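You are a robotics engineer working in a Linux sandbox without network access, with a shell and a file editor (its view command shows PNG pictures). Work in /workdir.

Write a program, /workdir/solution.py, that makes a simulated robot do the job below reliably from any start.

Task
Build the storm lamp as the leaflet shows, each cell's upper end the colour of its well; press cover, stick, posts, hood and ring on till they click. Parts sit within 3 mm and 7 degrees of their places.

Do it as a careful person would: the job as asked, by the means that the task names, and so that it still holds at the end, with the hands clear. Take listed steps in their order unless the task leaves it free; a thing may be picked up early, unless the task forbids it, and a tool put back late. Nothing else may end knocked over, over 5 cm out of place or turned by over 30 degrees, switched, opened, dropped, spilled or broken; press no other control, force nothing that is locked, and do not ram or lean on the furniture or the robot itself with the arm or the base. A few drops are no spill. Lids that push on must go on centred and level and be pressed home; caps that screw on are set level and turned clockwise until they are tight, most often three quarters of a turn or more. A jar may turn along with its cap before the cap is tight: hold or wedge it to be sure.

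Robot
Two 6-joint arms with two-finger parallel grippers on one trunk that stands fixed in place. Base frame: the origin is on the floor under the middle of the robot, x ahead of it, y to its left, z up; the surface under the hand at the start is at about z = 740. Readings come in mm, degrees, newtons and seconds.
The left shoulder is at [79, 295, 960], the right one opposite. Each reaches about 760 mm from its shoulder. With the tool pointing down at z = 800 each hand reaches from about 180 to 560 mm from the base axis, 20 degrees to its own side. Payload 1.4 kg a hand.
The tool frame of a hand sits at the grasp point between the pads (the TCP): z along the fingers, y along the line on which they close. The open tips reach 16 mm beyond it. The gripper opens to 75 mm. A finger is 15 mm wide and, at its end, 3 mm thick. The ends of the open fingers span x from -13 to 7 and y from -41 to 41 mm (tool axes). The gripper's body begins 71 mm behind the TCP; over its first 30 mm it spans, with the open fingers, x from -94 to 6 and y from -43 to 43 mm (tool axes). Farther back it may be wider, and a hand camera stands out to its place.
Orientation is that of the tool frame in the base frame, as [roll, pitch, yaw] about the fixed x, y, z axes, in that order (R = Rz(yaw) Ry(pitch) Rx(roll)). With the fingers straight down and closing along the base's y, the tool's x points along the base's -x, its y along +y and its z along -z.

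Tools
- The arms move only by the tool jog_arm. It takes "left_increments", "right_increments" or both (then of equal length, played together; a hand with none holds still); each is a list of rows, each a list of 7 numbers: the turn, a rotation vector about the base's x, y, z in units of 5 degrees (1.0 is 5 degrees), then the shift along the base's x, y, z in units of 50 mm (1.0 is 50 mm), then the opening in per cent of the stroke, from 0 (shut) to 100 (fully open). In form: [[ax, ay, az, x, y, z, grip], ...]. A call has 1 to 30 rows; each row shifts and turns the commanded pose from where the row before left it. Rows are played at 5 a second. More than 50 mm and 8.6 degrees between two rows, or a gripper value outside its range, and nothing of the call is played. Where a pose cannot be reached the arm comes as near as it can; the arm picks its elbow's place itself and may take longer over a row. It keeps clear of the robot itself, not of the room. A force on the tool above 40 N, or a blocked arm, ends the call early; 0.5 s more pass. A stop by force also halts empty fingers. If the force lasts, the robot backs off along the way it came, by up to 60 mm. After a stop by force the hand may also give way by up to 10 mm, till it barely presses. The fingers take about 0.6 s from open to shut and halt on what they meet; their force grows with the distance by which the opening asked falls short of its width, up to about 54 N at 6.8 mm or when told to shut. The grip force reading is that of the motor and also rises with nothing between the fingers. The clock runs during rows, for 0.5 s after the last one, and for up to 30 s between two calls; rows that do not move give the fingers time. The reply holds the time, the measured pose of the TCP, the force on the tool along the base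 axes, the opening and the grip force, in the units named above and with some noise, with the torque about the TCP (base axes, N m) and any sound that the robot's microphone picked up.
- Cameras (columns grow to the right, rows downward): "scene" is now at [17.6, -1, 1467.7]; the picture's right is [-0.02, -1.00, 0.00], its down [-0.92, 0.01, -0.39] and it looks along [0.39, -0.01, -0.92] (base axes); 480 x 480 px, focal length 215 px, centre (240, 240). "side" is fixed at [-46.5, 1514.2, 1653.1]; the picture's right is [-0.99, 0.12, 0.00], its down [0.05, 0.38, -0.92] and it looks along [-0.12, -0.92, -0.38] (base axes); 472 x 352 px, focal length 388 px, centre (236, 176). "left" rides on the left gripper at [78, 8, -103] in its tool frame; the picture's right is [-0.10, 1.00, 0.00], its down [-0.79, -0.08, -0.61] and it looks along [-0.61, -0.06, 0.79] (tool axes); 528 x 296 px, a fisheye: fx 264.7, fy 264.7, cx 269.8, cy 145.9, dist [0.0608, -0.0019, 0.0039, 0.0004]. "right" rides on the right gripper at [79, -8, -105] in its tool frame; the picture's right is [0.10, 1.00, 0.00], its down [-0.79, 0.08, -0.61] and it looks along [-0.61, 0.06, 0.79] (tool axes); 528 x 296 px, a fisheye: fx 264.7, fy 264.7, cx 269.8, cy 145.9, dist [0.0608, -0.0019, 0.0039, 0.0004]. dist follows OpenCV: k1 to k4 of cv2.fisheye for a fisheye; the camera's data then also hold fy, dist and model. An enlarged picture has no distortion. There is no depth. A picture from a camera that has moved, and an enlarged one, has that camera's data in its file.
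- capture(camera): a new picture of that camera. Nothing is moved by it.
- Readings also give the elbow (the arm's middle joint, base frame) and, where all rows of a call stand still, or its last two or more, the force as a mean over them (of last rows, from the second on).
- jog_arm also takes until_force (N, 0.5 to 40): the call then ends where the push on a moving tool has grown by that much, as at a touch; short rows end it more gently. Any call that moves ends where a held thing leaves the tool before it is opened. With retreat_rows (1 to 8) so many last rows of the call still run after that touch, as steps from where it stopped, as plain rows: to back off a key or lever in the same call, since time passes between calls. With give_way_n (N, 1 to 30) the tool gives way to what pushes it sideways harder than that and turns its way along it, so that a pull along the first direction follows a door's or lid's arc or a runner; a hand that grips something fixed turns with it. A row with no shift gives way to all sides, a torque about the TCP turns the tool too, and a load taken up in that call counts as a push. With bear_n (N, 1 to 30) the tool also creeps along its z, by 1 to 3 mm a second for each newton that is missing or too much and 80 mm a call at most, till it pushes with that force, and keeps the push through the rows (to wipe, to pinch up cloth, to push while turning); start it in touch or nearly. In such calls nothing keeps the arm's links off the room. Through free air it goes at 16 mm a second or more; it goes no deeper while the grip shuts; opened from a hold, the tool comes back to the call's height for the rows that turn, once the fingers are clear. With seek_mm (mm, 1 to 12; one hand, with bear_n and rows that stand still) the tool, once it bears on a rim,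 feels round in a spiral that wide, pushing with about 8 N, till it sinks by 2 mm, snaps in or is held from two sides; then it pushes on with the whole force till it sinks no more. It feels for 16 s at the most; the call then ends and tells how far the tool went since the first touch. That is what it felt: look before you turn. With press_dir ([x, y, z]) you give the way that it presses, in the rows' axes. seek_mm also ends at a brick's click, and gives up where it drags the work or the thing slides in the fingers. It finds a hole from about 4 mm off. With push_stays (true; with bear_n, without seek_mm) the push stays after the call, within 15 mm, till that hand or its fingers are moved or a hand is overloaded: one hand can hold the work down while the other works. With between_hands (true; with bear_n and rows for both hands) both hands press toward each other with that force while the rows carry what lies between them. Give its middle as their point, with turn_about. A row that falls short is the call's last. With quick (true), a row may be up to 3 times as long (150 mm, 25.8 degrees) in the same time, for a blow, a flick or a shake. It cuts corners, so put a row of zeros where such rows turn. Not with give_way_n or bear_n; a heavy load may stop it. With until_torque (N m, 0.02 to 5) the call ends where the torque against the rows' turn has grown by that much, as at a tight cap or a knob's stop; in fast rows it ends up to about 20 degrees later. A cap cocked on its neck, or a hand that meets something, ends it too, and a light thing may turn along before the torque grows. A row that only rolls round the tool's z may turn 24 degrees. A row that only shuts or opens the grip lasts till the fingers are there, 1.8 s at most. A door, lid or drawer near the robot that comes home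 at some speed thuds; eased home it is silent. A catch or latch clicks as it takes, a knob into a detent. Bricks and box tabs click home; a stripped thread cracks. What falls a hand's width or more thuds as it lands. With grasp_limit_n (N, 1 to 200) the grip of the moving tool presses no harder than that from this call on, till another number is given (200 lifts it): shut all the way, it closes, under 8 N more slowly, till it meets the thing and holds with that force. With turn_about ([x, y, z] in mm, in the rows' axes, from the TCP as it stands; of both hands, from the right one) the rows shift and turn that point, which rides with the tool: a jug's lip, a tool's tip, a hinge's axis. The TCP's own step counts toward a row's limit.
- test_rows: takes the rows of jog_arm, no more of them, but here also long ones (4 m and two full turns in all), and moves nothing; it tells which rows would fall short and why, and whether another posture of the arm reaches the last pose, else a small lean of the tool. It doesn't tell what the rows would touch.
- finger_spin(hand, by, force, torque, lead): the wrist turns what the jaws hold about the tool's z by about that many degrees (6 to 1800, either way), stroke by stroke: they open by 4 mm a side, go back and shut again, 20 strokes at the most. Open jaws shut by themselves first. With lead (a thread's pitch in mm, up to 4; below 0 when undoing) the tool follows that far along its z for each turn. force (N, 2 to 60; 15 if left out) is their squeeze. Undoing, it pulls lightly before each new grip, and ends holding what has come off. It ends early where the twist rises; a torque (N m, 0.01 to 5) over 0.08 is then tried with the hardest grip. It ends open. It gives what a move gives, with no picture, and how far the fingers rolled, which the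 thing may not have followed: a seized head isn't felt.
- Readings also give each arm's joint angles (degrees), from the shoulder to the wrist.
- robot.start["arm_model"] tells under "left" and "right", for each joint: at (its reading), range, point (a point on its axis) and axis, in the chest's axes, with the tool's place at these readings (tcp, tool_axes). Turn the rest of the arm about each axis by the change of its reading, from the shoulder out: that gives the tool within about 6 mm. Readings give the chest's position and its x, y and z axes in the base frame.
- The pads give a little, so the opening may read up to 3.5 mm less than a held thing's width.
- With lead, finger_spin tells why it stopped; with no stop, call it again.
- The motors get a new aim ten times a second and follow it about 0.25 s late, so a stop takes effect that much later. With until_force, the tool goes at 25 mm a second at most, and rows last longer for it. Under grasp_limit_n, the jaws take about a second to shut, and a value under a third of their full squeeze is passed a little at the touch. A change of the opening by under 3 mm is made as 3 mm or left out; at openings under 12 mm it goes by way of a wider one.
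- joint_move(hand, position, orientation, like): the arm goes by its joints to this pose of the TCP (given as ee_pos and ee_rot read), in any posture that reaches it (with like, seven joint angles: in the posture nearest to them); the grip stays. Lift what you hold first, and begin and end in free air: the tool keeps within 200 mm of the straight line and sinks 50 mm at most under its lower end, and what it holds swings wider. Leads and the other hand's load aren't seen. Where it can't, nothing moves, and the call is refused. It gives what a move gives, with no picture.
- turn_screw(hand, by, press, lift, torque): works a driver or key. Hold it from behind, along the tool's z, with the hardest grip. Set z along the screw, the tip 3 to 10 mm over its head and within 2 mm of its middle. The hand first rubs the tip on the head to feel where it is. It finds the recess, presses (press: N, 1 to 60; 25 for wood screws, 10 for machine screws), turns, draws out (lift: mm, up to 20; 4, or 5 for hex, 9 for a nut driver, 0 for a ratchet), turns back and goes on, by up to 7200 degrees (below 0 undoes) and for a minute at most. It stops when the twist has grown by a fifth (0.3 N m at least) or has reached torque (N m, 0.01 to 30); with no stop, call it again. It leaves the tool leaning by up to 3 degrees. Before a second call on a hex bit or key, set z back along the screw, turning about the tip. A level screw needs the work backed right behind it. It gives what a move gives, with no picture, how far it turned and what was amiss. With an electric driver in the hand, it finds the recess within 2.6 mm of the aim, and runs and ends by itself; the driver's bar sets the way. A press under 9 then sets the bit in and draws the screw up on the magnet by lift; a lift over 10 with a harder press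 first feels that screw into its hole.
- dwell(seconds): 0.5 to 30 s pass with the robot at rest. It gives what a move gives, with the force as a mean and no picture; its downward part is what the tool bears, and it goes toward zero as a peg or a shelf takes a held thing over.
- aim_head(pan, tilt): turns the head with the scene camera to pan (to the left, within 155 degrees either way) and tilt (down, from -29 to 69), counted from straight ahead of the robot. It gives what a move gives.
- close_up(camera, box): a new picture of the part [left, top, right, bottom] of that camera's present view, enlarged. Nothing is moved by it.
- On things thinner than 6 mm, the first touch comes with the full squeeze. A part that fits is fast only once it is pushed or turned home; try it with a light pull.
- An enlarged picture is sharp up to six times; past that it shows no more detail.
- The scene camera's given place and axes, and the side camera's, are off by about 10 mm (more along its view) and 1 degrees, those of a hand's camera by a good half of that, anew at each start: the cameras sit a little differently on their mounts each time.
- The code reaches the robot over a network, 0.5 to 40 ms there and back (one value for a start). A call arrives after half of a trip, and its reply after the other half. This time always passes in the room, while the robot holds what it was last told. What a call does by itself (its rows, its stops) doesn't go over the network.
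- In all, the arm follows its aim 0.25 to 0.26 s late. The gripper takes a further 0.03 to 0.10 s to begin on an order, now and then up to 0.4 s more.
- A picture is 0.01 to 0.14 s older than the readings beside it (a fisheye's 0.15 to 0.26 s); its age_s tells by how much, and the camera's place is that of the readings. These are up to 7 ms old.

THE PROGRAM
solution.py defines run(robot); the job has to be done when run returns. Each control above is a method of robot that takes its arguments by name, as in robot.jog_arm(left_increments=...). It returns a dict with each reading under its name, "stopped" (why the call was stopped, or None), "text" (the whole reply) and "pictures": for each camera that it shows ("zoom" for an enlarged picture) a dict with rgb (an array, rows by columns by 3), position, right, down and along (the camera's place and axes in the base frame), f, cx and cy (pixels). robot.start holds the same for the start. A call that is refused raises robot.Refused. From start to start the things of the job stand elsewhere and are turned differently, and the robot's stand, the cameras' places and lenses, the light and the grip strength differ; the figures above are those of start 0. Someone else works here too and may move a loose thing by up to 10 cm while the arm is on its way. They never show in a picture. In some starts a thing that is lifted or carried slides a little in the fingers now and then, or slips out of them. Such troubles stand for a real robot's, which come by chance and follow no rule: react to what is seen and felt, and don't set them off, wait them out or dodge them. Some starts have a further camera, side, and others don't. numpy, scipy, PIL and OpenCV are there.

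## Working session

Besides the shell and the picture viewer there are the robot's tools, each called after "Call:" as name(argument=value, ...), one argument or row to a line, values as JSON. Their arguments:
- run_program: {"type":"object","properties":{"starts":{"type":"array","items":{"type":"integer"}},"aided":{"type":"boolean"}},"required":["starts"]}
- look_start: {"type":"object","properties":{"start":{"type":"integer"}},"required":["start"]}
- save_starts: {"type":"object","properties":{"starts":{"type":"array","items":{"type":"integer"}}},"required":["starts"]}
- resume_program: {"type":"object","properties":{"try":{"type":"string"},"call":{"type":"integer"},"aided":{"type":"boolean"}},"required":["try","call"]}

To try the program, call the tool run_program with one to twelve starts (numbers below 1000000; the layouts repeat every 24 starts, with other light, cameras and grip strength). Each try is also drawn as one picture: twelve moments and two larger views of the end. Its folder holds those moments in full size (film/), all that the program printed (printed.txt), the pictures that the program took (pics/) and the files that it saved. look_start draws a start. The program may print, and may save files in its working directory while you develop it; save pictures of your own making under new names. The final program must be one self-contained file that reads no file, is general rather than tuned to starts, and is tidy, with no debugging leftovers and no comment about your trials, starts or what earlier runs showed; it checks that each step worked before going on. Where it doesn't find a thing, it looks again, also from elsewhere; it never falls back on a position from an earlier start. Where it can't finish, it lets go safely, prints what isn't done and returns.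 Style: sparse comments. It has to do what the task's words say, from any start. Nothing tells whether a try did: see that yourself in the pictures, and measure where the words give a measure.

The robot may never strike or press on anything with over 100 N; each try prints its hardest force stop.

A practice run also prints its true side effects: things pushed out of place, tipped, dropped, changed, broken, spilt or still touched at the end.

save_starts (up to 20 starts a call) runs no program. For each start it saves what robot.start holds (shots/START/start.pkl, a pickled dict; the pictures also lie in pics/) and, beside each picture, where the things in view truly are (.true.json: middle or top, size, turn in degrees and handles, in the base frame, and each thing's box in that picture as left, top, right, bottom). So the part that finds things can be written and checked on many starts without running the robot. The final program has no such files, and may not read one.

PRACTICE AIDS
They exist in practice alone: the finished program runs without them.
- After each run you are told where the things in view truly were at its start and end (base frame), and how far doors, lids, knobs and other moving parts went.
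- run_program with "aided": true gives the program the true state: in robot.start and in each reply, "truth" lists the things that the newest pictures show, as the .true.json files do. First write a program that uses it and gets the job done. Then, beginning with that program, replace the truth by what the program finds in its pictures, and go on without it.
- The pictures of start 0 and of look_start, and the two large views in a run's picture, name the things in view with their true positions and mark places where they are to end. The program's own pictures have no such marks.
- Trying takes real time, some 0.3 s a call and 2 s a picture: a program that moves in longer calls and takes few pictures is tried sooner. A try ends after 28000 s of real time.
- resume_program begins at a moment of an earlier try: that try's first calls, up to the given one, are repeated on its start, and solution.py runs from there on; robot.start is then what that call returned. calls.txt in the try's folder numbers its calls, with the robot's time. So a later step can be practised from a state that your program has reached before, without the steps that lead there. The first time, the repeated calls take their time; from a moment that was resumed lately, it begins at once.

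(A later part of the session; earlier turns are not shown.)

```bash
cd /workdir; ls -R runs/004_start0; cat runs/004_start0/printed.txt | head -40; cat runs/004_start0/calls.txt; python3 - <<'E'
import json,glob,pickle
for s in range(24):
    th={}
    allt=[]
    for f in glob.glob(f'/workdir/shots/{s}/pics/*.true.json'):
        for t in json.load(open(f))['things']:
            k=(t['name'],tuple(t['centre']))
            th[k]=t
    d=pickle.load(open(f'/workdir/shots/{s}/start.pkl','rb'))
    print('---',s,list(d['pictures']),d['left_ee_pos'],d['right_ee_pos'],d.get('head pan, tilt'),d['chest position'],d['pictures']['scene']['f'],d['pictures']['scene']['position'],d['pictures']['scene']['rgb'].shape)
    for k in sorted(th):
        t=th[k]; print(' ',t['name'].split()[-1],*[int(x) for x in t['centre']],'y',int(t['yaw']),'t',t['tilt'],end=';')
    print()
E
```

```text
runs/004_start0:
calls.txt
film
film.png
pics
printed.txt
solution.py

runs/004_start0/film:
00_0s.png
01_0s.png
02_0s.png
03_2s.png
04_2s.png
05_2s.png
06_2s.png
07_2s.png
08_2s.png
09_2s.png
10_2s.png
11_2s.png

runs/004_start0/pics:
000_left.json
000_left.png
000_right.json
000_right.png
000_scene.json
000_scene.png
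000_side.json
000_side.png
002_scene.json
002_scene.png
003_zoom.json
003_zoom.png
004_zoom.json
004_zoom.png
005_zoom.json
005_zoom.png
006_zoom.json
006_zoom.png
007_zoom.json
007_zoom.png
008_zoom.json
008_zoom.png
009_zoom.json
009_zoom.png
time: 1.6
left_ee_pos: [301.1, 358.9, 1025.5]
left_ee_rot: [179.8, -1.4, -179.3]
left_contact_force: [-0.9, -1.2, -3.9]
left_torque: [0.01, -0.05, 0.06]
left_width: 74.9
left_grasp_force: 0.0
left_joint angles: [-11.5, 6.2, 0.0, 88.0, 87.2, 90.5, -10.8]
left_elbow: [107.1, 310.1, 1222.0]
left hand out of reach, approached as far as the arm can: row 5 (row 5: joint 4 at its end (1 is at the shoulder); short by 23.0 mm and 0.0 degrees)
right_ee_pos: [282.0, -262.1, 1029.5]
right_ee_rot: [-179.4, -0.4, 179.7]
right_contact_force: [2.1, 0.3, 0.5]
right_torque: [0.01, -0.06, -0.07]
right_width: 74.9
right_grasp_force: 0.1
right_joint angles: [8.4, 0.6, 0.0, 92.8, 87.1, 90.5, 8.7]
right_elbow: [82.1, -297.0, 1224.1]
right hand out of reach, approached as far as the arm can: row 5 (row 5: joint 4 at its end (1 is at the shoulder); short by 46.0 mm and 0.0 degrees)
left joints allow a turn about the tool's z of: [110.0, -140.0]
right joints allow a turn about the tool's z of: [70.0, -80.0]
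chest position: [-0.0, -0.1, 960.1]
chest axes: [[1.0, 0.0, 0.0], [0.0, 1.0, 0.0], [0.0, 0.0, 1.0]]
head pan, tilt: [-0.9, 67.3]
dict_keys([])
taken
4.36 times; it has an f, cx and cy of its own {'position': array([ 1.7600e+01, -1.0000e+00,  1.4677e+03]), 'right': array([-0.0161, -0.9999,  0.    ]), 'down': array([-0.9225,  0.0148, -0.3857]), 'along': array([ 0.3856, -0.0062, -0.9226]), 'f': 936.2, 'cx': 349.1, 'cy': 589.1, 'age_s': 0.076, 'rgb': (480, 480, 3)}
8.73 times; it has an f, cx and cy of its own {'position': array([ 1.7600e+01, -1.0000e+00,  1.4677e+03]), 'right': array([-0.0161, -0.9999,  0.    ]), 'down': array([-0.9225,  0.0148, -0.3857]), 'along': array([ 0.3856, -0.0062, -0.9226]), 'f': 1872.5, 'cx': 698.2, 'cy': 1134.5, 'age_s': 0.073, 'rgb': (480, 480, 3)}
8.73 times; it has an f, cx and cy of its own {'position': array([ 1.7600e+01, -1.0000e+00,  1.4677e+03]), 'right': array([-0.0161, -0.9999,  0.    ]), 'down': array([-0.9225,  0.0149, -0.3857]), 'along': array([ 0.3856, -0.0062, -0.9226]), 'f': 1872.5, 'cx': 261.8, 'cy': 1134.5, 'age_s': 0.079, 'rgb': (480, 480, 3)}
8.73 times; it has an f, cx and cy of its own {'position': array([ 1.7600e+01, -1.0000e+00,  1.4677e+03]), 'right': array([-0.0161, -0.9999,  0.    ]), 'down': array([-0.9225,  0.0149, -0.3857]), 'along': array([ 0.3856, -0.0062, -0.9226]), 'f': 1872.5, 'cx': 698.2, 'cy': 785.5, 'age_s': 0.066, 'rgb': (480, 480, 3)}
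8.73 times; it has an f, cx and cy of its own {'position': array([ 1.7600e+01, -1.0000e+00,  1.4677e+03]), 'right': array([-0.0161, -0.9999,  0.    ]), 'down': array([-0.9225,  0.0148, -0.3857]), 'along': array([ 0.3856, -0.0062, -0.9226]), 'f': 1872.5, 'cx': 261.8, 'cy': 785.5, 'age_s': 0.073, 'rgb': (480, 480, 3)}
4.80 times; it has an f, cx and cy of its own {'position': array([ 1.7600e+01, -1.0000e+00,  1.4677e+03]), 'right': array([-0.0161, -0.9999,  0.    ]), 'down': array([-0.9225,  0.0148, -0.3857]), 'along': array([ 0.3856, -0.0062, -0.9226]), 'f': 1029.9, 'cx': 480.0, 'cy': 240.0, 'age_s': 0.07, 'rgb': (480, 480, 3)}
4.00 times; it has an f, cx and cy of its own {'position': array([ 1.7600e+01, -1.0000e+00,  1.4677e+03]), 'right': array([-0.0161, -0.9999,  0.    ]), 'down': array([-0.9225,  0.0148, -0.3857]), 'along': array([ 0.3856, -0.0062, -0.9226]), 'f': 858.2, 'cx': 100.0, 'cy': 240.0, 'age_s': 0.077, 'rgb': (480, 480, 3)}
1 1.6 s jog_arm
2 1.6 s capture
3 1.6 s close_up
4 1.6 s close_up
5 1.7 s close_up
6 1.7 s close_up
7 1.7 s close_up
8 1.8 s close_up
9 1.8 s close_up
--- 0 ['scene', 'right', 'left', 'side'] [322.0, 230.1, 992.5] [259.2, -82.7, 994.9] [-0.9, 67.3] [-0.0, -0.1, 960.1] 214.6 [ 1.7600e+01 -1.0000e+00  1.4677e+03] (480, 480, 3)
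  ring 230 290 748 y 51 t 101;  cover 221 -185 770 y -137 t 0;  globe 406 -291 784 y -83 t 0;  divider 262 485 782 y -90 t 0;  divider 314 485 782 y -90 t 0;  post 350 120 798 y -90 t 0;  post 350 200 798 y -90 t 0;  base 274 5 757 y 101 t 0;  cell 215 120 770 y 90 t 180;  cell 280 120 770 y 90 t 180;  cell 361 38 765 y 112 t 0;  cell 433 -7 765 y -90 t 0;  hood 391 -139 756 y -43 t 0;  board 315 160 749 y -90 t 0;  stick 415 200 781 y -90 t 0;  reflector 318 -307 753 y 77 t 0;
--- 1 ['scene', 'right', 'left', 'side'] [285.0, 173.7, 1001.0] [267.9, -53.7, 963.0] None [-0.1, -0.1, 960.1] 481.0 [ 460.4 1705.9 1767.8] (480, 480, 3)
  ring 375 320 748 y -133 t 101;  cover 247 -174 770 y -150 t 0;  globe 200 -358 784 y -33 t 0;  divider 262 485 782 y -90 t 0;  post 356 99 798 y -90 t 0;  post 356 179 798 y -90 t 0;  base 302 -6 757 y -102 t 0;  cell 221 99 770 y 90 t 180;  cell 270 259 765 y -40 t 0;  cell 286 99 770 y 90 t 180;  cell 418 -82 765 y -8 t 0;  hood 394 -224 756 y -9 t 0;  board 321 139 749 y -90 t 0;  stick 421 179 781 y -90 t 0;  reflector 416 -373 753 y -30 t 0;  leaflet 574 2 873 y -90 t 0;
--- 2 ['scene', 'right', 'left', 'side'] [308.2, 121.4, 963.2] [318.3, -89.6, 963.7] [-2.5, 66.7] [0.0, 0.1, 959.8] 247.0 [  18.5   -2.8 1468.4] (480, 480, 3)
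  ring 396 43 748 y -86 t 101;  cover 230 -157 770 y -114 t 0;  globe 416 -261 784 y -140 t 0;  divider 314 485 782 y -90 t 0;  post 356 207 798 y -88 t 0;  post 358 127 798 y -88 t 0;  base 290 1 757 y 1 t 0;  cell 222 307 765 y -135 t 0;  cell 223 123 770 y 92 t 180;  cell 288 125 770 y 92 t 180;  cell 317 296 765 y 71 t 0;  hood 371 -145 756 y 11 t 0;  board 322 166 749 y -88 t 0;  stick 421 209 781 y -88 t 0;  reflector 224 -344 753 y 79 t 0;  leaflet 574 2 873 y -90 t 0;
--- 3 ['scene', 'right', 'left', 'side'] [319.2, 93.2, 964.3] [317.3, -233.1, 962.9] [-15.9, 65.5] [-0.1, -0.0, 960.1] 214.5 [  17.8  -18.1 1469.7] (480, 480, 3)
  ring 246 188 748 y -36 t 101;  cover 292 -368 770 y -61 t 0;  globe 430 -352 784 y -114 t 0;  divider 312 385 782 y -90 t 0;  divider 364 385 782 y -90 t 0;  post 400 20 798 y -90 t 0;  post 400 100 798 y -90 t 0;  base 276 -161 757 y -75 t 0;  cell 265 20 770 y 90 t 180;  cell 330 20 770 y 90 t 180;  cell 331 100 770 y -12 t 0;  cell 398 214 765 y -144 t 0;  hood 423 -205 756 y -110 t 0;  board 365 60 749 y -90 t 0;  stick 465 100 781 y -90 t 0;  reflector 441 -73 753 y 115 t 0;
--- 4 ['scene', 'right', 'left', 'side'] [282.2, 178.5, 1024.0] [312.8, -111.3, 985.1] [-5.2, 67.2] [0.1, 0.2, 959.9] 183.2 [  17.5   -5.7 1467.8] (480, 480, 3)
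  ring 357 265 748 y -55 t 101;  cover 211 -152 770 y -131 t 0;  globe 413 -326 784 y -76 t 0;  divider 262 485 782 y -90 t 0;  post 361 90 798 y -90 t 0;  post 361 170 798 y -90 t 0;  base 300 -9 757 y 87 t 0;  cell 226 89 770 y 90 t 180;  cell 244 262 765 y 164 t 0;  cell 291 90 770 y 90 t 180;  cell 437 -13 765 y 91 t 0;  hood 390 -143 756 y -37 t 0;  board 326 130 749 y -90 t 0;  stick 426 170 781 y -90 t 0;  reflector 337 -311 753 y 179 t 0;  leaflet 574 2 873 y -90 t 0;
--- 5 ['scene', 'right', 'left', 'side'] [311.3, 113.5, 988.1] [265.4, -458.6, 1012.4] None [-0.1, 0.1, 960.0] 659.4 [1114.2 -984.1 2201.3] (480, 480, 3)
  ring 416 250 748 y -53 t 101;  cover 372 -223 770 y -109 t 0;  globe 586 -309 784 y 178 t 0;  divider 360 435 782 y -90 t 0;  divider 412 435 782 y -90 t 0;  post 498 58 798 y -93 t 0;  post 502 138 798 y -93 t 0;  base 501 -60 757 y -87 t 0;  cell 363 66 770 y 87 t 180;  cell 371 -30 765 y -120 t 0;  cell 428 62 770 y 87 t 180;  cell 511 301 765 y -34 t 0;  hood 540 -195 756 y -40 t 0;  board 465 100 749 y -93 t 0;  stick 567 134 781 y -93 t 0;  reflector 461 -384 753 y -162 t 0;
--- 6 ['scene', 'right', 'left', 'side'] [283.6, 423.1, 957.3] [318.6, -233.5, 961.6] [-15.1, 64.7] [0.0, 0.1, 960.0] 246.2 [  19.2  -17.5 1470.6] (480, 480, 3)
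  ring 325 188 748 y -144 t 101;  cover 273 -260 770 y -115 t 0;  globe 406 -469 784 y -4 t 0;  divider 260 385 782 y -90 t 0;  divider 312 385 782 y -90 t 0;  divider 364 385 782 y -90 t 0;  post 400 20 798 y -90 t 0;  post 400 100 798 y -90 t 0;  base 389 -110 757 y -90 t 0;  cell 265 20 770 y 90 t 180;  cell 304 -52 765 y -26 t 0;  cell 330 20 770 y 90 t 180;  cell 469 -38 765 y 81 t 0;  hood 424 -264 756 y 19 t 0;  stick 465 100 781 y -90 t 0;  reflector 411 -377 753 y -168 t 0;
--- 7 ['scene', 'right', 'left', 'side'] [256.7, 86.9, 998.8] [303.9, -131.9, 999.3] None [-0.1, 0.1, 960.1] 659.4 [  991.1 -1376.7  2276.8] (480, 480, 3)
  ring 360 246 748 y 167 t 101;  cover 293 -203 770 y -134 t 0;  globe 408 -347 784 y 159 t 0;  divider 260 435 782 y -90 t 0;  post 370 132 798 y -89 t 0;  post 371 52 798 y -89 t 0;  base 427 -65 757 y -92 t 0;  cell 236 51 770 y 91 t 180;  cell 301 52 770 y 91 t 180;  cell 342 -102 765 y 79 t 0;  cell 469 272 765 y -24 t 0;  hood 440 -195 756 y -40 t 0;  board 335 92 749 y -89 t 0;  stick 435 133 781 y -89 t 0;  reflector 298 -356 753 y -171 t 0;  leaflet 624 -48 873 y -90 t 0;
--- 8 ['scene', 'right', 'left', 'side'] [282.7, 435.2, 1012.7] [301.9, -140.2, 963.2] None [-0.0, 0.0, 959.9] 608.0 [ 773.9 1971.3 2217. ] (480, 480, 3)
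  ring 474 16 748 y -97 t 101;  cover 286 -204 770 y -125 t 0;  globe 408 -423 784 y 17 t 0;  divider 260 435 782 y -90 t 0;  divider 312 435 782 y -90 t 0;  divider 364 435 782 y -90 t 0;  post 400 70 798 y -90 t 0;  post 400 150 798 y -90 t 0;  base 349 -55 757 y 176 t 0;  cell 265 70 770 y 90 t 180;  cell 330 70 770 y 90 t 180;  cell 401 261 765 y -57 t 0;  cell 455 208 765 y 90 t 0;  hood 436 -197 756 y -41 t 0;  stick 465 150 781 y -90 t 0;  reflector 314 -363 753 y -173 t 0;
--- 9 ['scene', 'right', 'left', 'side'] [297.3, 151.3, 1026.8] [314.0, -106.4, 962.9] [-6.5, 66.5] [-0.0, -0.1, 960.1] 240.9 [  18.3   -7.3 1468.5] (480, 480, 3)
  ring 405 41 748 y 29 t 101;  cover 295 -316 770 y 129 t 0;  globe 420 -250 784 y -90 t 0;  divider 314 485 782 y -90 t 0;  post 318 197 798 y -89 t 0;  post 319 117 798 y -89 t 0;  base 310 -8 757 y -96 t 0;  cell 184 115 770 y 91 t 180;  cell 249 116 770 y 91 t 180;  cell 333 270 765 y -30 t 0;  cell 408 319 765 y 157 t 0;  hood 369 -144 756 y -33 t 0;  board 283 157 749 y -89 t 0;  stick 382 199 781 y -89 t 0;  reflector 416 -347 753 y 59 t 0;  leaflet 574 2 873 y -90 t 0;
--- 10 ['scene', 'right', 'left', 'side'] [313.4, 116.7, 988.8] [324.1, -224.4, 998.9] [-20.0, 65.4] [0.1, 0.0, 960.1] 199.6 [  16.6  -22.8 1470. ] (480, 480, 3)
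  ring 468 189 748 y -32 t 101;  cover 263 -264 770 y 23 t 0;  globe 270 -454 784 y 98 t 0;  divider 260 385 782 y -90 t 0;  divider 312 385 782 y -90 t 0;  post 400 20 798 y -90 t 0;  post 400 100 798 y -90 t 0;  base 421 -94 757 y -74 t 0;  cell 232 213 765 y -97 t 0;  cell 265 20 770 y 90 t 180;  cell 303 153 765 y -131 t 0;  cell 330 20 770 y 90 t 180;  hood 455 -229 756 y -179 t 0;  board 365 60 749 y -90 t 0;  stick 465 100 781 y -90 t 0;  reflector 446 -378 753 y -117 t 0;
--- 11 ['scene', 'right', 'left', 'side'] [321.4, 100.1, 963.0] [347.0, -186.9, 963.2] [-7.7, 64.9] [-0.0, 0.2, 960.1] 231.2 [  20.6   -9.  1470.4] (480, 480, 3)
  ring 469 -13 748 y 103 t 101;  cover 266 -185 770 y -136 t 0;  globe 356 -361 784 y -103 t 0;  divider 312 435 782 y -90 t 0;  post 400 70 798 y -90 t 0;  post 400 150 798 y -90 t 0;  base 358 -52 757 y -96 t 0;  cell 265 70 770 y 90 t 180;  cell 272 261 765 y -11 t 0;  cell 330 70 770 y 90 t 180;  cell 365 224 765 y -4 t 0;  hood 447 -189 756 y -88 t 0;  board 365 110 749 y -90 t 0;  stick 465 150 781 y -90 t 0;  reflector 455 -347 753 y 146 t 0;  leaflet 624 -48 873 y -90 t 0;
--- 12 ['scene', 'right', 'left', 'side'] [319.4, 89.8, 964.0] [298.9, -145.7, 986.8] None [0.1, 0.0, 960.0] 659.4 [ 937.8 -515.8 2189.5] (480, 480, 3)
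  ring 263 -57 748 y 129 t 101;  cover 352 -429 770 y 172 t 0;  globe 478 -296 784 y -88 t 0;  divider 312 435 782 y -90 t 0;  post 409 172 798 y -88 t 0;  post 412 92 798 y -88 t 0;  base 434 -49 757 y -59 t 0;  cell 277 87 770 y 92 t 180;  cell 308 239 765 y 48 t 0;  cell 336 20 765 y 133 t 0;  cell 342 90 770 y 92 t 180;  hood 364 -199 756 y -74 t 0;  board 375 131 749 y -88 t 0;  stick 474 174 781 y -88 t 0;  reflector 248 -323 753 y 168 t 0;  leaflet 624 -48 873 y -90 t 0;
--- 13 ['scene', 'right', 'left', 'side'] [292.1, 410.0, 960.2] [317.0, -234.1, 962.4] [-7.9, 55.8] [0.2, 0.0, 960.0] 189.0 [  33.   -11.  1482.1] (480, 480, 3)
  ring 527 -107 748 y 27 t 101;  cover 343 -234 770 y -135 t 0;  globe 470 -464 784 y 63 t 0;  divider 310 385 782 y -90 t 0;  divider 362 385 782 y -90 t 0;  divider 414 385 782 y -90 t 0;  post 450 20 798 y -90 t 0;  post 450 100 798 y -90 t 0;  base 402 -92 757 y -70 t 0;  cell 315 20 770 y 90 t 180;  cell 380 20 770 y 90 t 180;  cell 391 203 765 y 43 t 0;  cell 523 184 765 y -13 t 0;  hood 474 -218 756 y -4 t 0;  stick 515 100 781 y -90 t 0;  reflector 451 -365 753 y 131 t 0;
--- 14 ['scene', 'right', 'left', 'side'] [304.6, 129.0, 961.6] [341.3, -197.5, 961.6] None [-0.1, -0.1, 959.9] 659.4 [1079.  -644.7 2182.6] (480, 480, 3)
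  ring 582 -48 748 y 88 t 101;  cover 386 -227 770 y -123 t 0;  globe 575 -335 784 y -87 t 0;  divider 360 435 782 y -90 t 0;  divider 412 435 782 y -90 t 0;  post 466 173 798 y -83 t 0;  post 477 93 798 y -83 t 0;  base 489 -60 757 y -90 t 0;  cell 327 -82 765 y -88 t 0;  cell 343 76 770 y 97 t 180;  cell 407 -18 765 y -154 t 0;  cell 407 84 770 y 97 t 180;  hood 540 -195 756 y -40 t 0;  board 437 129 749 y -83 t 0;  stick 531 181 781 y -83 t 0;  reflector 451 -371 753 y -169 t 0;
--- 15 ['scene', 'right', 'left', 'side'] [264.2, 58.5, 965.0] [331.7, -214.0, 961.8] [-19.0, 64.6] [-0.0, -0.0, 959.9] 234.1 [  17.9  -22.  1470.8] (480, 480, 3)
  ring 469 -100 748 y -114 t 101;  cover 260 -396 770 y -166 t 0;  globe 372 -359 784 y -45 t 0;  divider 260 435 782 y -90 t 0;  post 373 58 798 y -90 t 0;  post 373 138 798 y -90 t 0;  base 367 -66 757 y -84 t 0;  cell 238 57 770 y 90 t 180;  cell 240 -62 765 y -141 t 0;  cell 293 208 765 y 39 t 0;  cell 303 58 770 y 90 t 180;  hood 344 -206 756 y 57 t 0;  board 338 98 749 y -90 t 0;  stick 438 138 781 y -90 t 0;  reflector 475 -265 753 y -107 t 0;  leaflet 624 -48 873 y -90 t 0;
--- 16 ['scene', 'right', 'left', 'side'] [296.4, 404.7, 959.5] [329.0, -217.4, 983.1] [-16.8, 53.8] [0.0, -0.1, 960.0] 209.3 [  32.8  -23.8 1485. ] (480, 480, 3)
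  ring 286 -53 748 y -131 t 101;  cover 266 -261 770 y -120 t 0;  globe 455 -431 784 y 81 t 0;  divider 260 385 782 y -90 t 0;  divider 312 385 782 y -90 t 0;  divider 364 385 782 y -90 t 0;  post 400 20 798 y -90 t 0;  post 400 100 798 y -90 t 0;  base 383 -112 757 y -87 t 0;  cell 265 20 770 y 90 t 180;  cell 330 20 770 y 90 t 180;  cell 401 169 765 y 6 t 0;  cell 456 159 765 y -80 t 0;  hood 436 -264 756 y -46 t 0;  stick 465 100 781 y -90 t 0;  reflector 336 -471 753 y 26 t 0;
--- 17 ['scene', 'right', 'left', 'side'] [307.6, 123.7, 963.7] [301.2, -139.0, 962.5] None [-0.0, -0.0, 960.0] 534.1 [ 806.9 1511.5 1791.4] (480, 480, 3)
  ring 562 210 748 y -82 t 101;  cover 374 -139 770 y -136 t 0;  globe 412 -389 784 y 172 t 0;  divider 360 435 782 y -90 t 0;  divider 412 435 782 y -90 t 0;  post 500 70 798 y -90 t 0;  post 500 150 798 y -90 t 0;  base 543 -43 757 y -12 t 0;  cell 365 70 770 y 90 t 180;  cell 383 255 765 y -146 t 0;  cell 430 70 770 y 90 t 180;  cell 491 305 765 y -101 t 0;  hood 535 -197 756 y -44 t 0;  board 465 110 749 y -90 t 0;  stick 565 150 781 y -90 t 0;  reflector 508 -332 753 y 62 t 0;
--- 18 ['scene', 'right', 'left', 'side'] [347.6, 193.4, 964.2] [370.0, -199.0, 962.9] [-4.7, 63.5] [0.0, -0.0, 960.0] 224.8 [  23.1   -5.7 1472.1] (480, 480, 3)
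  ring 409 -11 748 y 122 t 101;  cover 237 -163 770 y -125 t 0;  globe 424 -331 784 y 41 t 0;  divider 314 485 782 y -90 t 0;  post 350 120 798 y -90 t 0;  post 350 200 798 y -90 t 0;  base 292 16 757 y -12 t 0;  cell 215 120 770 y 90 t 180;  cell 280 120 770 y 90 t 180;  cell 312 306 765 y 53 t 0;  cell 436 275 765 y 37 t 0;  hood 368 -181 756 y -179 t 0;  board 315 160 749 y -90 t 0;  stick 415 200 781 y -90 t 0;  reflector 282 -284 753 y 45 t 0;  leaflet 574 2 873 y -90 t 0;
--- 19 ['scene', 'right', 'left', 'side'] [250.8, 107.3, 1018.7] [296.1, -148.5, 1008.8] None [-0.1, -0.1, 960.0] 420.0 [ 510.2 1282.1 1589.1] (480, 480, 3)
  ring 487 295 748 y -102 t 101;  cover 318 -221 770 y -138 t 0;  globe 505 -350 784 y 117 t 0;  divider 310 435 782 y -90 t 0;  divider 362 435 782 y -90 t 0;  post 441 67 798 y -90 t 0;  post 441 147 798 y -90 t 0;  base 450 -57 757 y 83 t 0;  cell 297 207 765 y -47 t 0;  cell 306 67 770 y 90 t 180;  cell 306 147 770 y 90 t 0;  cell 371 67 770 y 90 t 180;  hood 489 -206 756 y -45 t 0;  board 406 107 749 y -90 t 0;  stick 506 147 781 y -90 t 0;  reflector 352 -336 753 y -96 t 0;
--- 20 ['scene', 'right', 'left', 'side'] [263.2, 463.1, 958.4] [301.8, -137.8, 962.2] [-10.7, 53.5] [-0.1, -0.1, 960.0] 213.8 [  35.1  -15.3 1485.3] (480, 480, 3)
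  ring 375 243 748 y 132 t 101;  cover 296 -201 770 y -150 t 0;  globe 476 -385 784 y -76 t 0;  divider 260 435 782 y -90 t 0;  divider 312 435 782 y -90 t 0;  divider 364 435 782 y -90 t 0;  post 400 70 798 y -90 t 0;  post 400 150 798 y -90 t 0;  base 413 -40 757 y -70 t 0;  cell 265 70 770 y 90 t 180;  cell 284 2 765 y -119 t 0;  cell 330 70 770 y 90 t 180;  cell 496 205 765 y -44 t 0;  hood 446 -193 756 y -67 t 0;  stick 465 150 781 y -90 t 0;  reflector 374 -324 753 y 87 t 0;
--- 21 ['scene', 'right', 'left', 'side'] [339.2, 205.4, 961.7] [268.8, -48.0, 1002.4] [-4.4, 66.3] [0.1, -0.0, 960.1] 188.6 [  20.1   -5.  1466. ] (480, 480, 3)
  ring 375 267 748 y -116 t 101;  cover 235 -151 770 y -121 t 0;  globe 403 -270 784 y 175 t 0;  divider 314 485 782 y -90 t 0;  post 350 120 798 y -90 t 0;  post 350 200 798 y -90 t 0;  base 320 -6 757 y 104 t 0;  cell 215 120 770 y 90 t 180;  cell 257 304 765 y 172 t 0;  cell 280 120 770 y 90 t 180;  cell 342 336 765 y 107 t 0;  hood 395 -149 756 y -38 t 0;  board 315 160 749 y -90 t 0;  stick 415 200 781 y -90 t 0;  reflector 351 -352 753 y 164 t 0;  leaflet 574 2 873 y -90 t 0;
--- 22 ['scene', 'right', 'left', 'side'] [329.6, 218.1, 962.5] [267.9, -65.9, 987.8] None [0.1, -0.1, 959.9] 508.7 [ 558.6 1582.7 1892.4] (480, 480, 3)
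  ring 361 313 748 y -83 t 101;  cover 224 -120 770 y -106 t 0;  globe 264 -385 784 y -85 t 0;  divider 314 485 782 y -90 t 0;  post 350 120 798 y -90 t 0;  post 350 200 798 y -90 t 0;  base 378 7 757 y 110 t 0;  cell 215 120 770 y 90 t 180;  cell 215 200 770 y 90 t 0;  cell 280 120 770 y 90 t 180;  cell 292 289 765 y -76 t 0;  hood 388 -136 756 y -46 t 0;  board 315 160 749 y -90 t 0;  stick 415 200 781 y -90 t 0;  reflector 308 -267 753 y -162 t 0;  wall 370 485 771 y -90 t 0;
--- 23 ['scene', 'right', 'left', 'side'] [350.1, 184.1, 963.1] [310.2, -123.1, 962.6] None [-0.1, 0.2, 960.0] 659.4 [ 1103.2 -1218.2  2169.6] (480, 480, 3)
  ring 470 243 748 y 28 t 101;  cover 368 -199 770 y -131 t 0;  globe 429 -350 784 y -102 t 0;  divider 360 435 782 y -90 t 0;  divider 412 435 782 y -90 t 0;  post 510 55 798 y -91 t 0;  post 511 135 798 y -91 t 0;  base 535 -54 757 y -18 t 0;  cell 345 -48 765 y 23 t 0;  cell 375 57 770 y 89 t 180;  cell 415 -55 765 y 78 t 0;  cell 440 56 770 y 89 t 180;  hood 532 -210 756 y -33 t 0;  board 476 95 749 y -91 t 0;  stick 576 133 781 y -91 t 0;  reflector 517 -395 753 y -151 t 0;
```

View /workdir/runs/004_start0/pics/003_zoom.png

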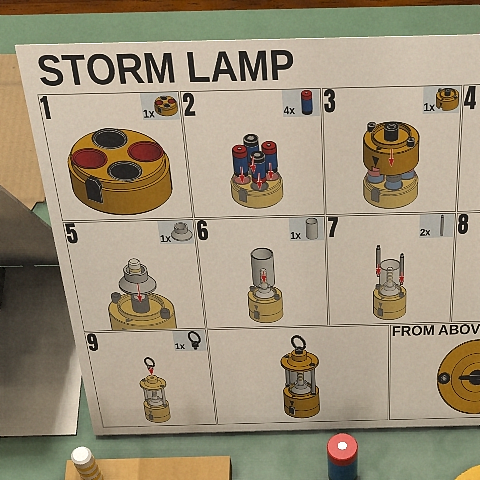

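```bash
cd /workdir; cat > mont.py <<'E'
import sys
from PIL import Image
# mont.py out cols scale files...
out=sys.argv[1]; cols=int(sys.argv[2]); sc=float(sys.argv[3]); fs=sys.argv[4:]
ims=[Image.open(f).convert('RGB') for f in fs]
ims=[i.resize((int(i.width*sc),int(i.height*sc)),Image.LANCZOS) for i in ims]
w=max(i.width for i in ims); h=max(i.height for i in ims)
rows=(len(ims)+cols-1)//cols
M=Image.new('RGB',(w*cols,h*rows))
for k,i in enumerate(ims): M.paste(i,((k%cols)*w,(k//cols)*h))
M.save(out)
E
P=runs/004_start0/pics; python3 mont.py pics/a.png 2 1.4 $P/004_zoom.png $P/005_zoom.png $P/006_zoom.png $P/007_zoom.png;  python3 mont.py pics/b.png 2 1.6 $P/008_zoom.png $P/009_zoom.png
```

```text
(no output)
```

View /workdir/pics/a.png

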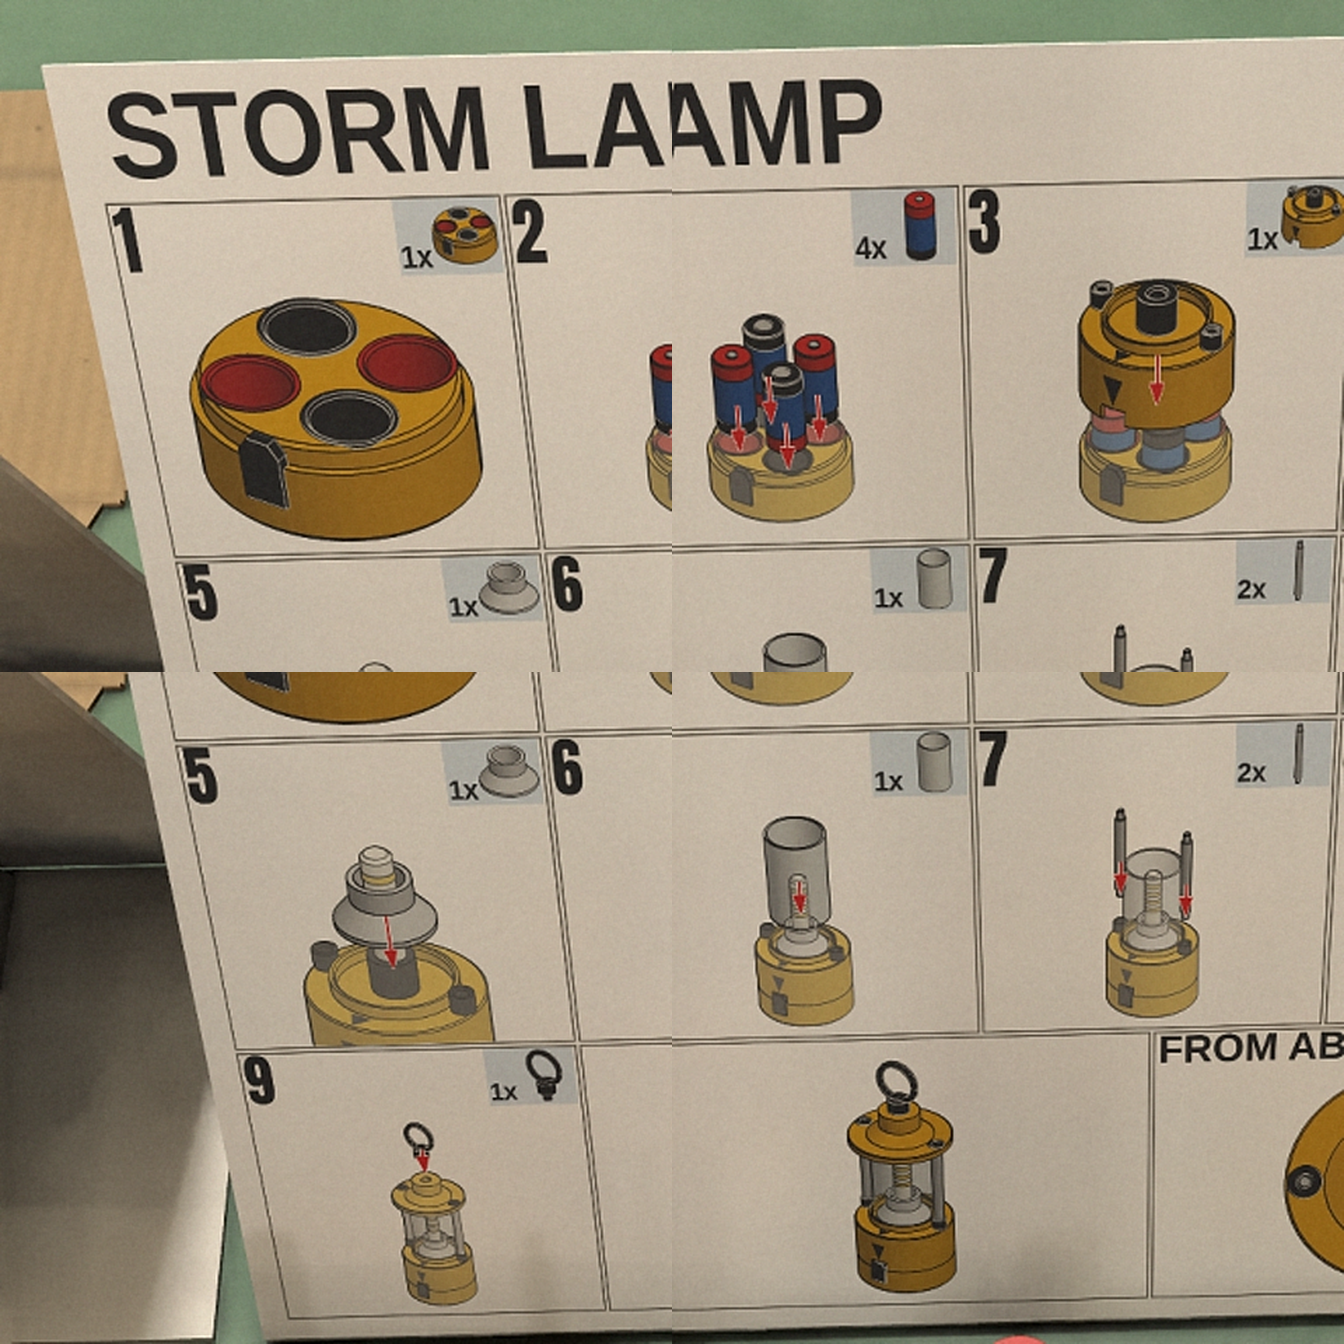

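View /workdir/pics/b.png

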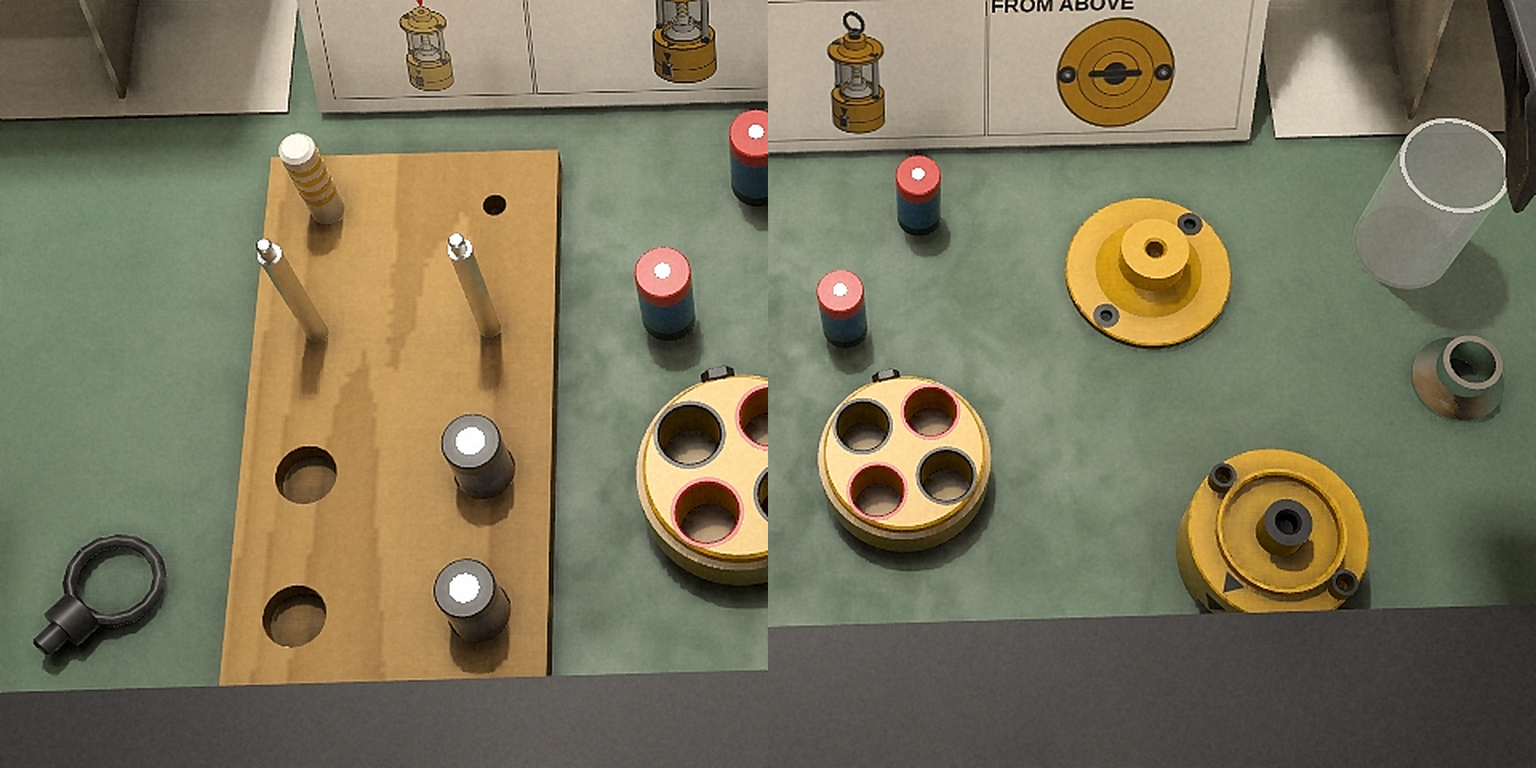

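View /workdir/pics/a.png

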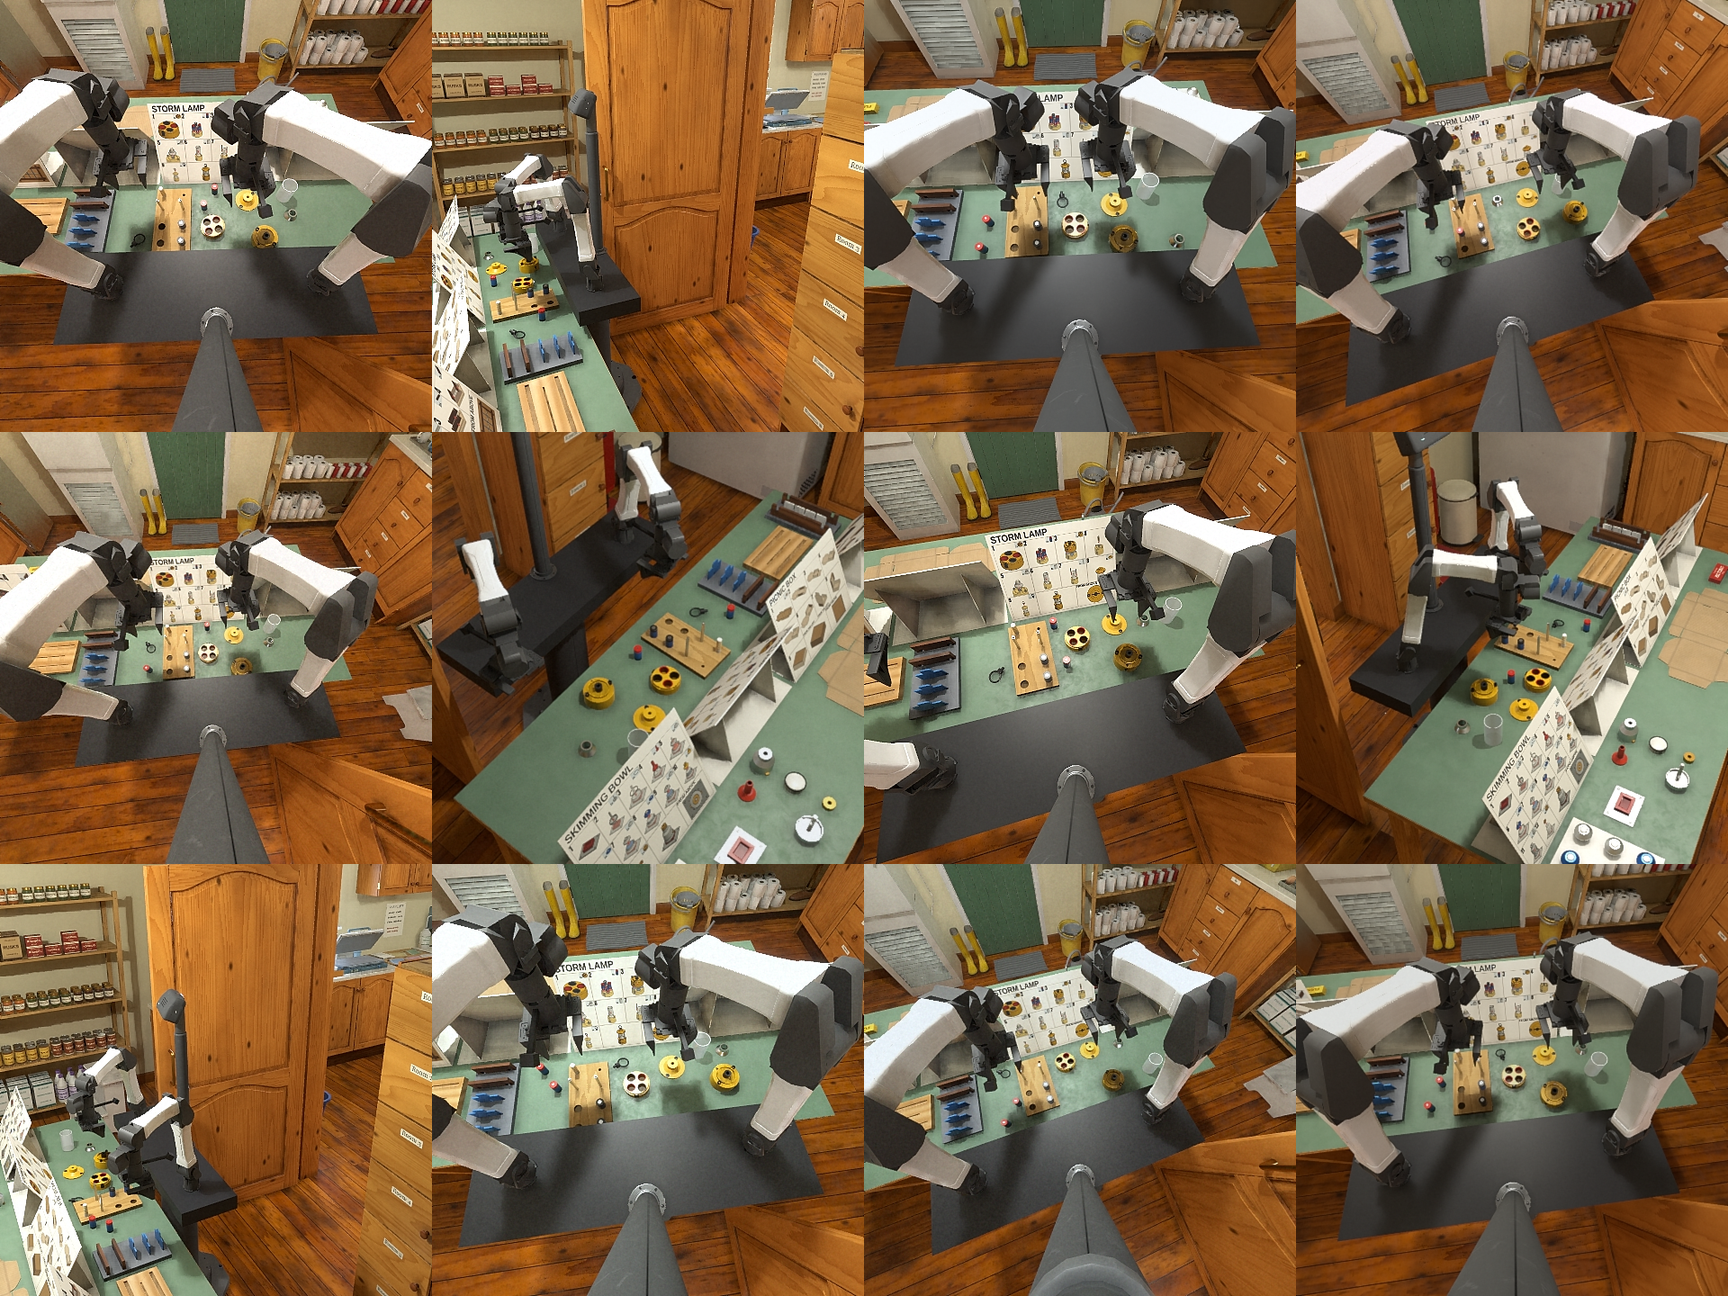

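View /workdir/runs/004_start0/film.png

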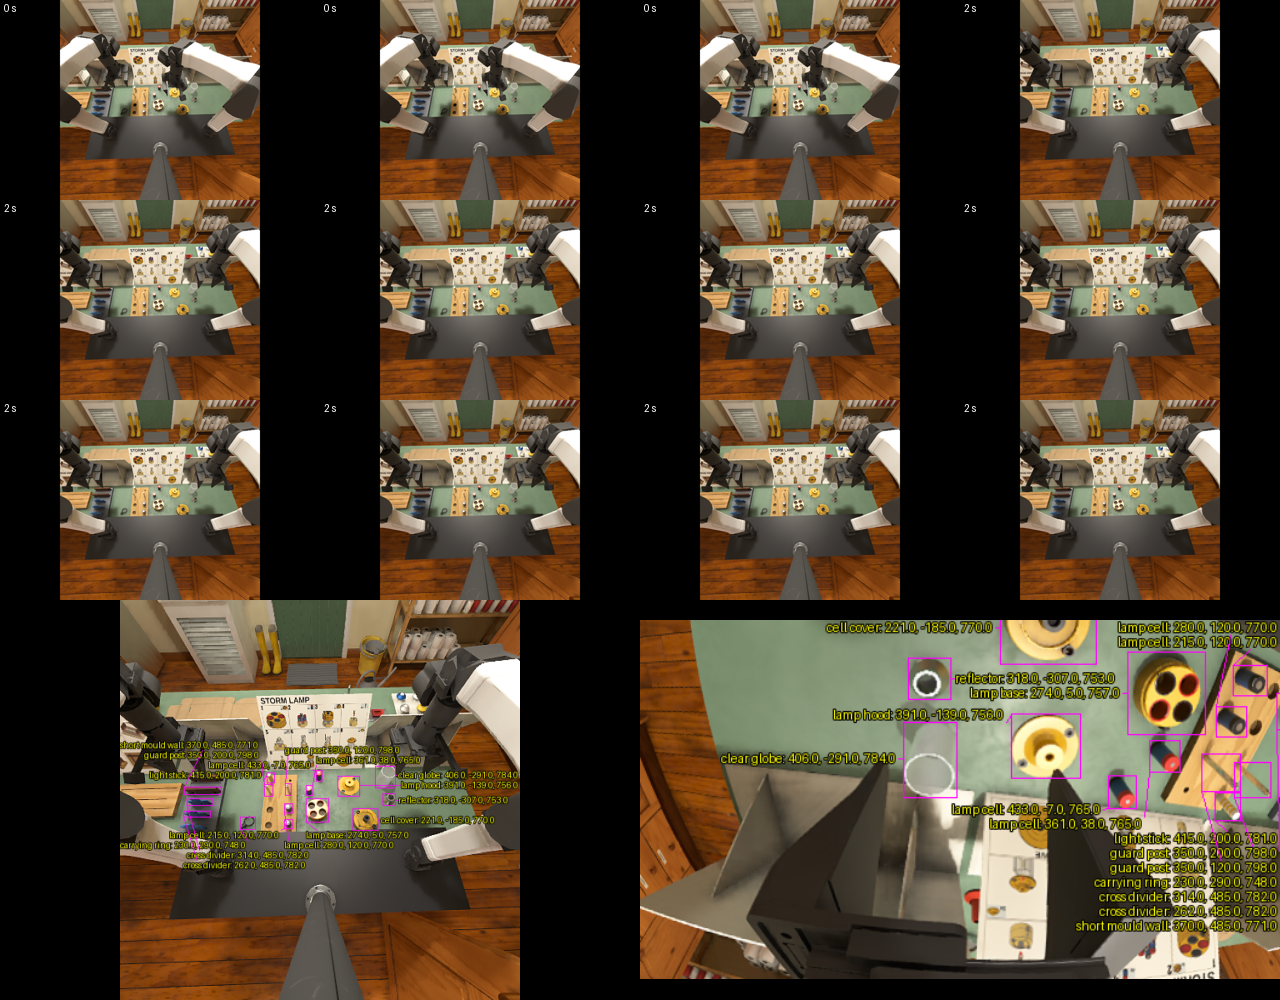

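```bash
cd /workdir; cat > kin.py <<'E'
import numpy as np
from scipy.spatial.transform import Rotation as Rot
def rv(v): return Rot.from_rotvec(np.radians(v)).as_matrix()
def vr(R): return np.degrees(Rot.from_matrix(R).as_rotvec())
def rpy(a): return Rot.from_euler('xyz',a,degrees=True).as_matrix()
def Rz(a): return rv([0,0,a])
DOWN=np.diag([-1.,1,-1])
def tool(yaw=0,pitch=0,roll=0):
    # yaw: heading of tool -x; pitch>0 leans the fingers outward (away from the camera side)
    return Rz(yaw)@rv([0,-pitch,0])@rv([roll,0,0])@DOWN
class Model:
    def __init__(s,start,side):
        m=start['arm_model'][side]; k=[0,1,3,4,5,6]
        s.at=np.array(m['at'])[k]; s.rng=np.array(m['range'])[k]
        c=np.array(start['chest position'])
        s.pt=np.array(m['point'])[k]+c; s.ax=np.array(m['axis'])[k]; s.ax/=np.linalg.norm(s.ax,axis=1)[:,None]
        s.p=np.array(m['tcp'])+c; s.R=Rot.from_matrix(np.array(m['tool_axes']).T).as_matrix()
    def fk(s,q,jac=False):
        R=np.eye(3); t=np.zeros(3); A=[];P=[]
        for i in range(6):
            A.append(R@s.ax[i]); P.append(R@s.pt[i]+t)
            r=rv(s.ax[i]*(q[i]-s.at[i]))
            t=t+R@(s.pt[i]-r@s.pt[i]); R=R@r
        p=R@s.p+t
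        if jac:
            A=np.array(A);P=np.array(P)
            return p,R@s.R,np.vstack([np.cross(A,p-P).T*np.pi/180,A.T]),P
        return p,R@s.R
    def ik(s,p,R,q=None):
        q=s.at.copy() if q is None else np.array(q,float)
        for _ in range(60):
            p0,R0,J,_=s.fk(q,True)
            e=np.r_[p-p0,vr(R@R0.T)*3]; J=J*np.array([1,1,1,3,3,3])[:,None]
            if np.abs(e).max()<.05: break
            d=np.linalg.solve(J.T@J+.02*np.eye(6),J.T@e)
            d*=min(1,20/np.abs(d).max())
            q=np.clip(q+d,s.rng[:,0],s.rng[:,1])
        return q,np.linalg.norm(e)
E
python3 - <<'E'
import pickle,numpy as np
from kin import *
np.set_printoptions(precision=1,suppress=True,linewidth=150)
d=pickle.load(open('/workdir/shots/0/start.pkl','rb'))
for side,q in (('left',[-11.5, 6.2, 88.0, 87.2, 90.5, -10.8]),('right',[8.4, 0.6,92.8, 87.1, 90.5, 8.7])):
    m=Model(d,side); p,R=m.fk(q); print(p,Rot.from_matrix(R).as_euler('xyz',degrees=True))
m=Model(d,'right')
print('rows z, cols r (TCP from joint1)')
for pitch in (-30,-15,0,15,45,90):
  print('pitch',pitch)
  for z in (750,800,850,900,950,1000,1050,1100):
    ok=[r for r in range(100,800,20) if m.ik(np.array([60+r,-300,z]),tool(0,pitch))[1]<.5]
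    print(' ',z,(ok[0],ok[-1]) if ok else None,end='')
  print()
E
```

```text
[ 301.3  358.9 1025.4] [ 179.8   -1.5 -179.3]
[ 282.2 -262.  1029.4] [-179.4   -0.4  179.7]
rows z, cols r (TCP from joint1)
pitch -30
  750 (100, 340)  800 (100, 340)  850 (100, 300)  900 (100, 260)  950 (100, 160)  1000 None  1050 None  1100 None
pitch -15
  750 (100, 420)  800 (100, 420)  850 (100, 400)  900 (100, 360)  950 (100, 300)  1000 None  1050 None  1100 None
pitch 0
  750 (100, 480)  800 (100, 480)  850 (100, 460)  900 (100, 440)  950 (100, 400)  1000 (100, 340)  1050 None  1100 None
pitch 15
  750 (120, 540)  800 (100, 540)  850 (100, 520)  900 (100, 520)  950 (100, 500)  1000 (100, 460)  1050 (120, 400)  1100 None
pitch 45
  750 (260, 660)  800 (240, 660)  850 (140, 660)  900 (120, 640)  950 (100, 620)  1000 (100, 600)  1050 (100, 580)  1100 (100, 540)
pitch 90
  750 (600, 740)  800 (560, 760)  850 (540, 760)  900 (480, 760)  950 (340, 760)  1000 (240, 760)  1050 (220, 740)  1100 (180, 740)
```

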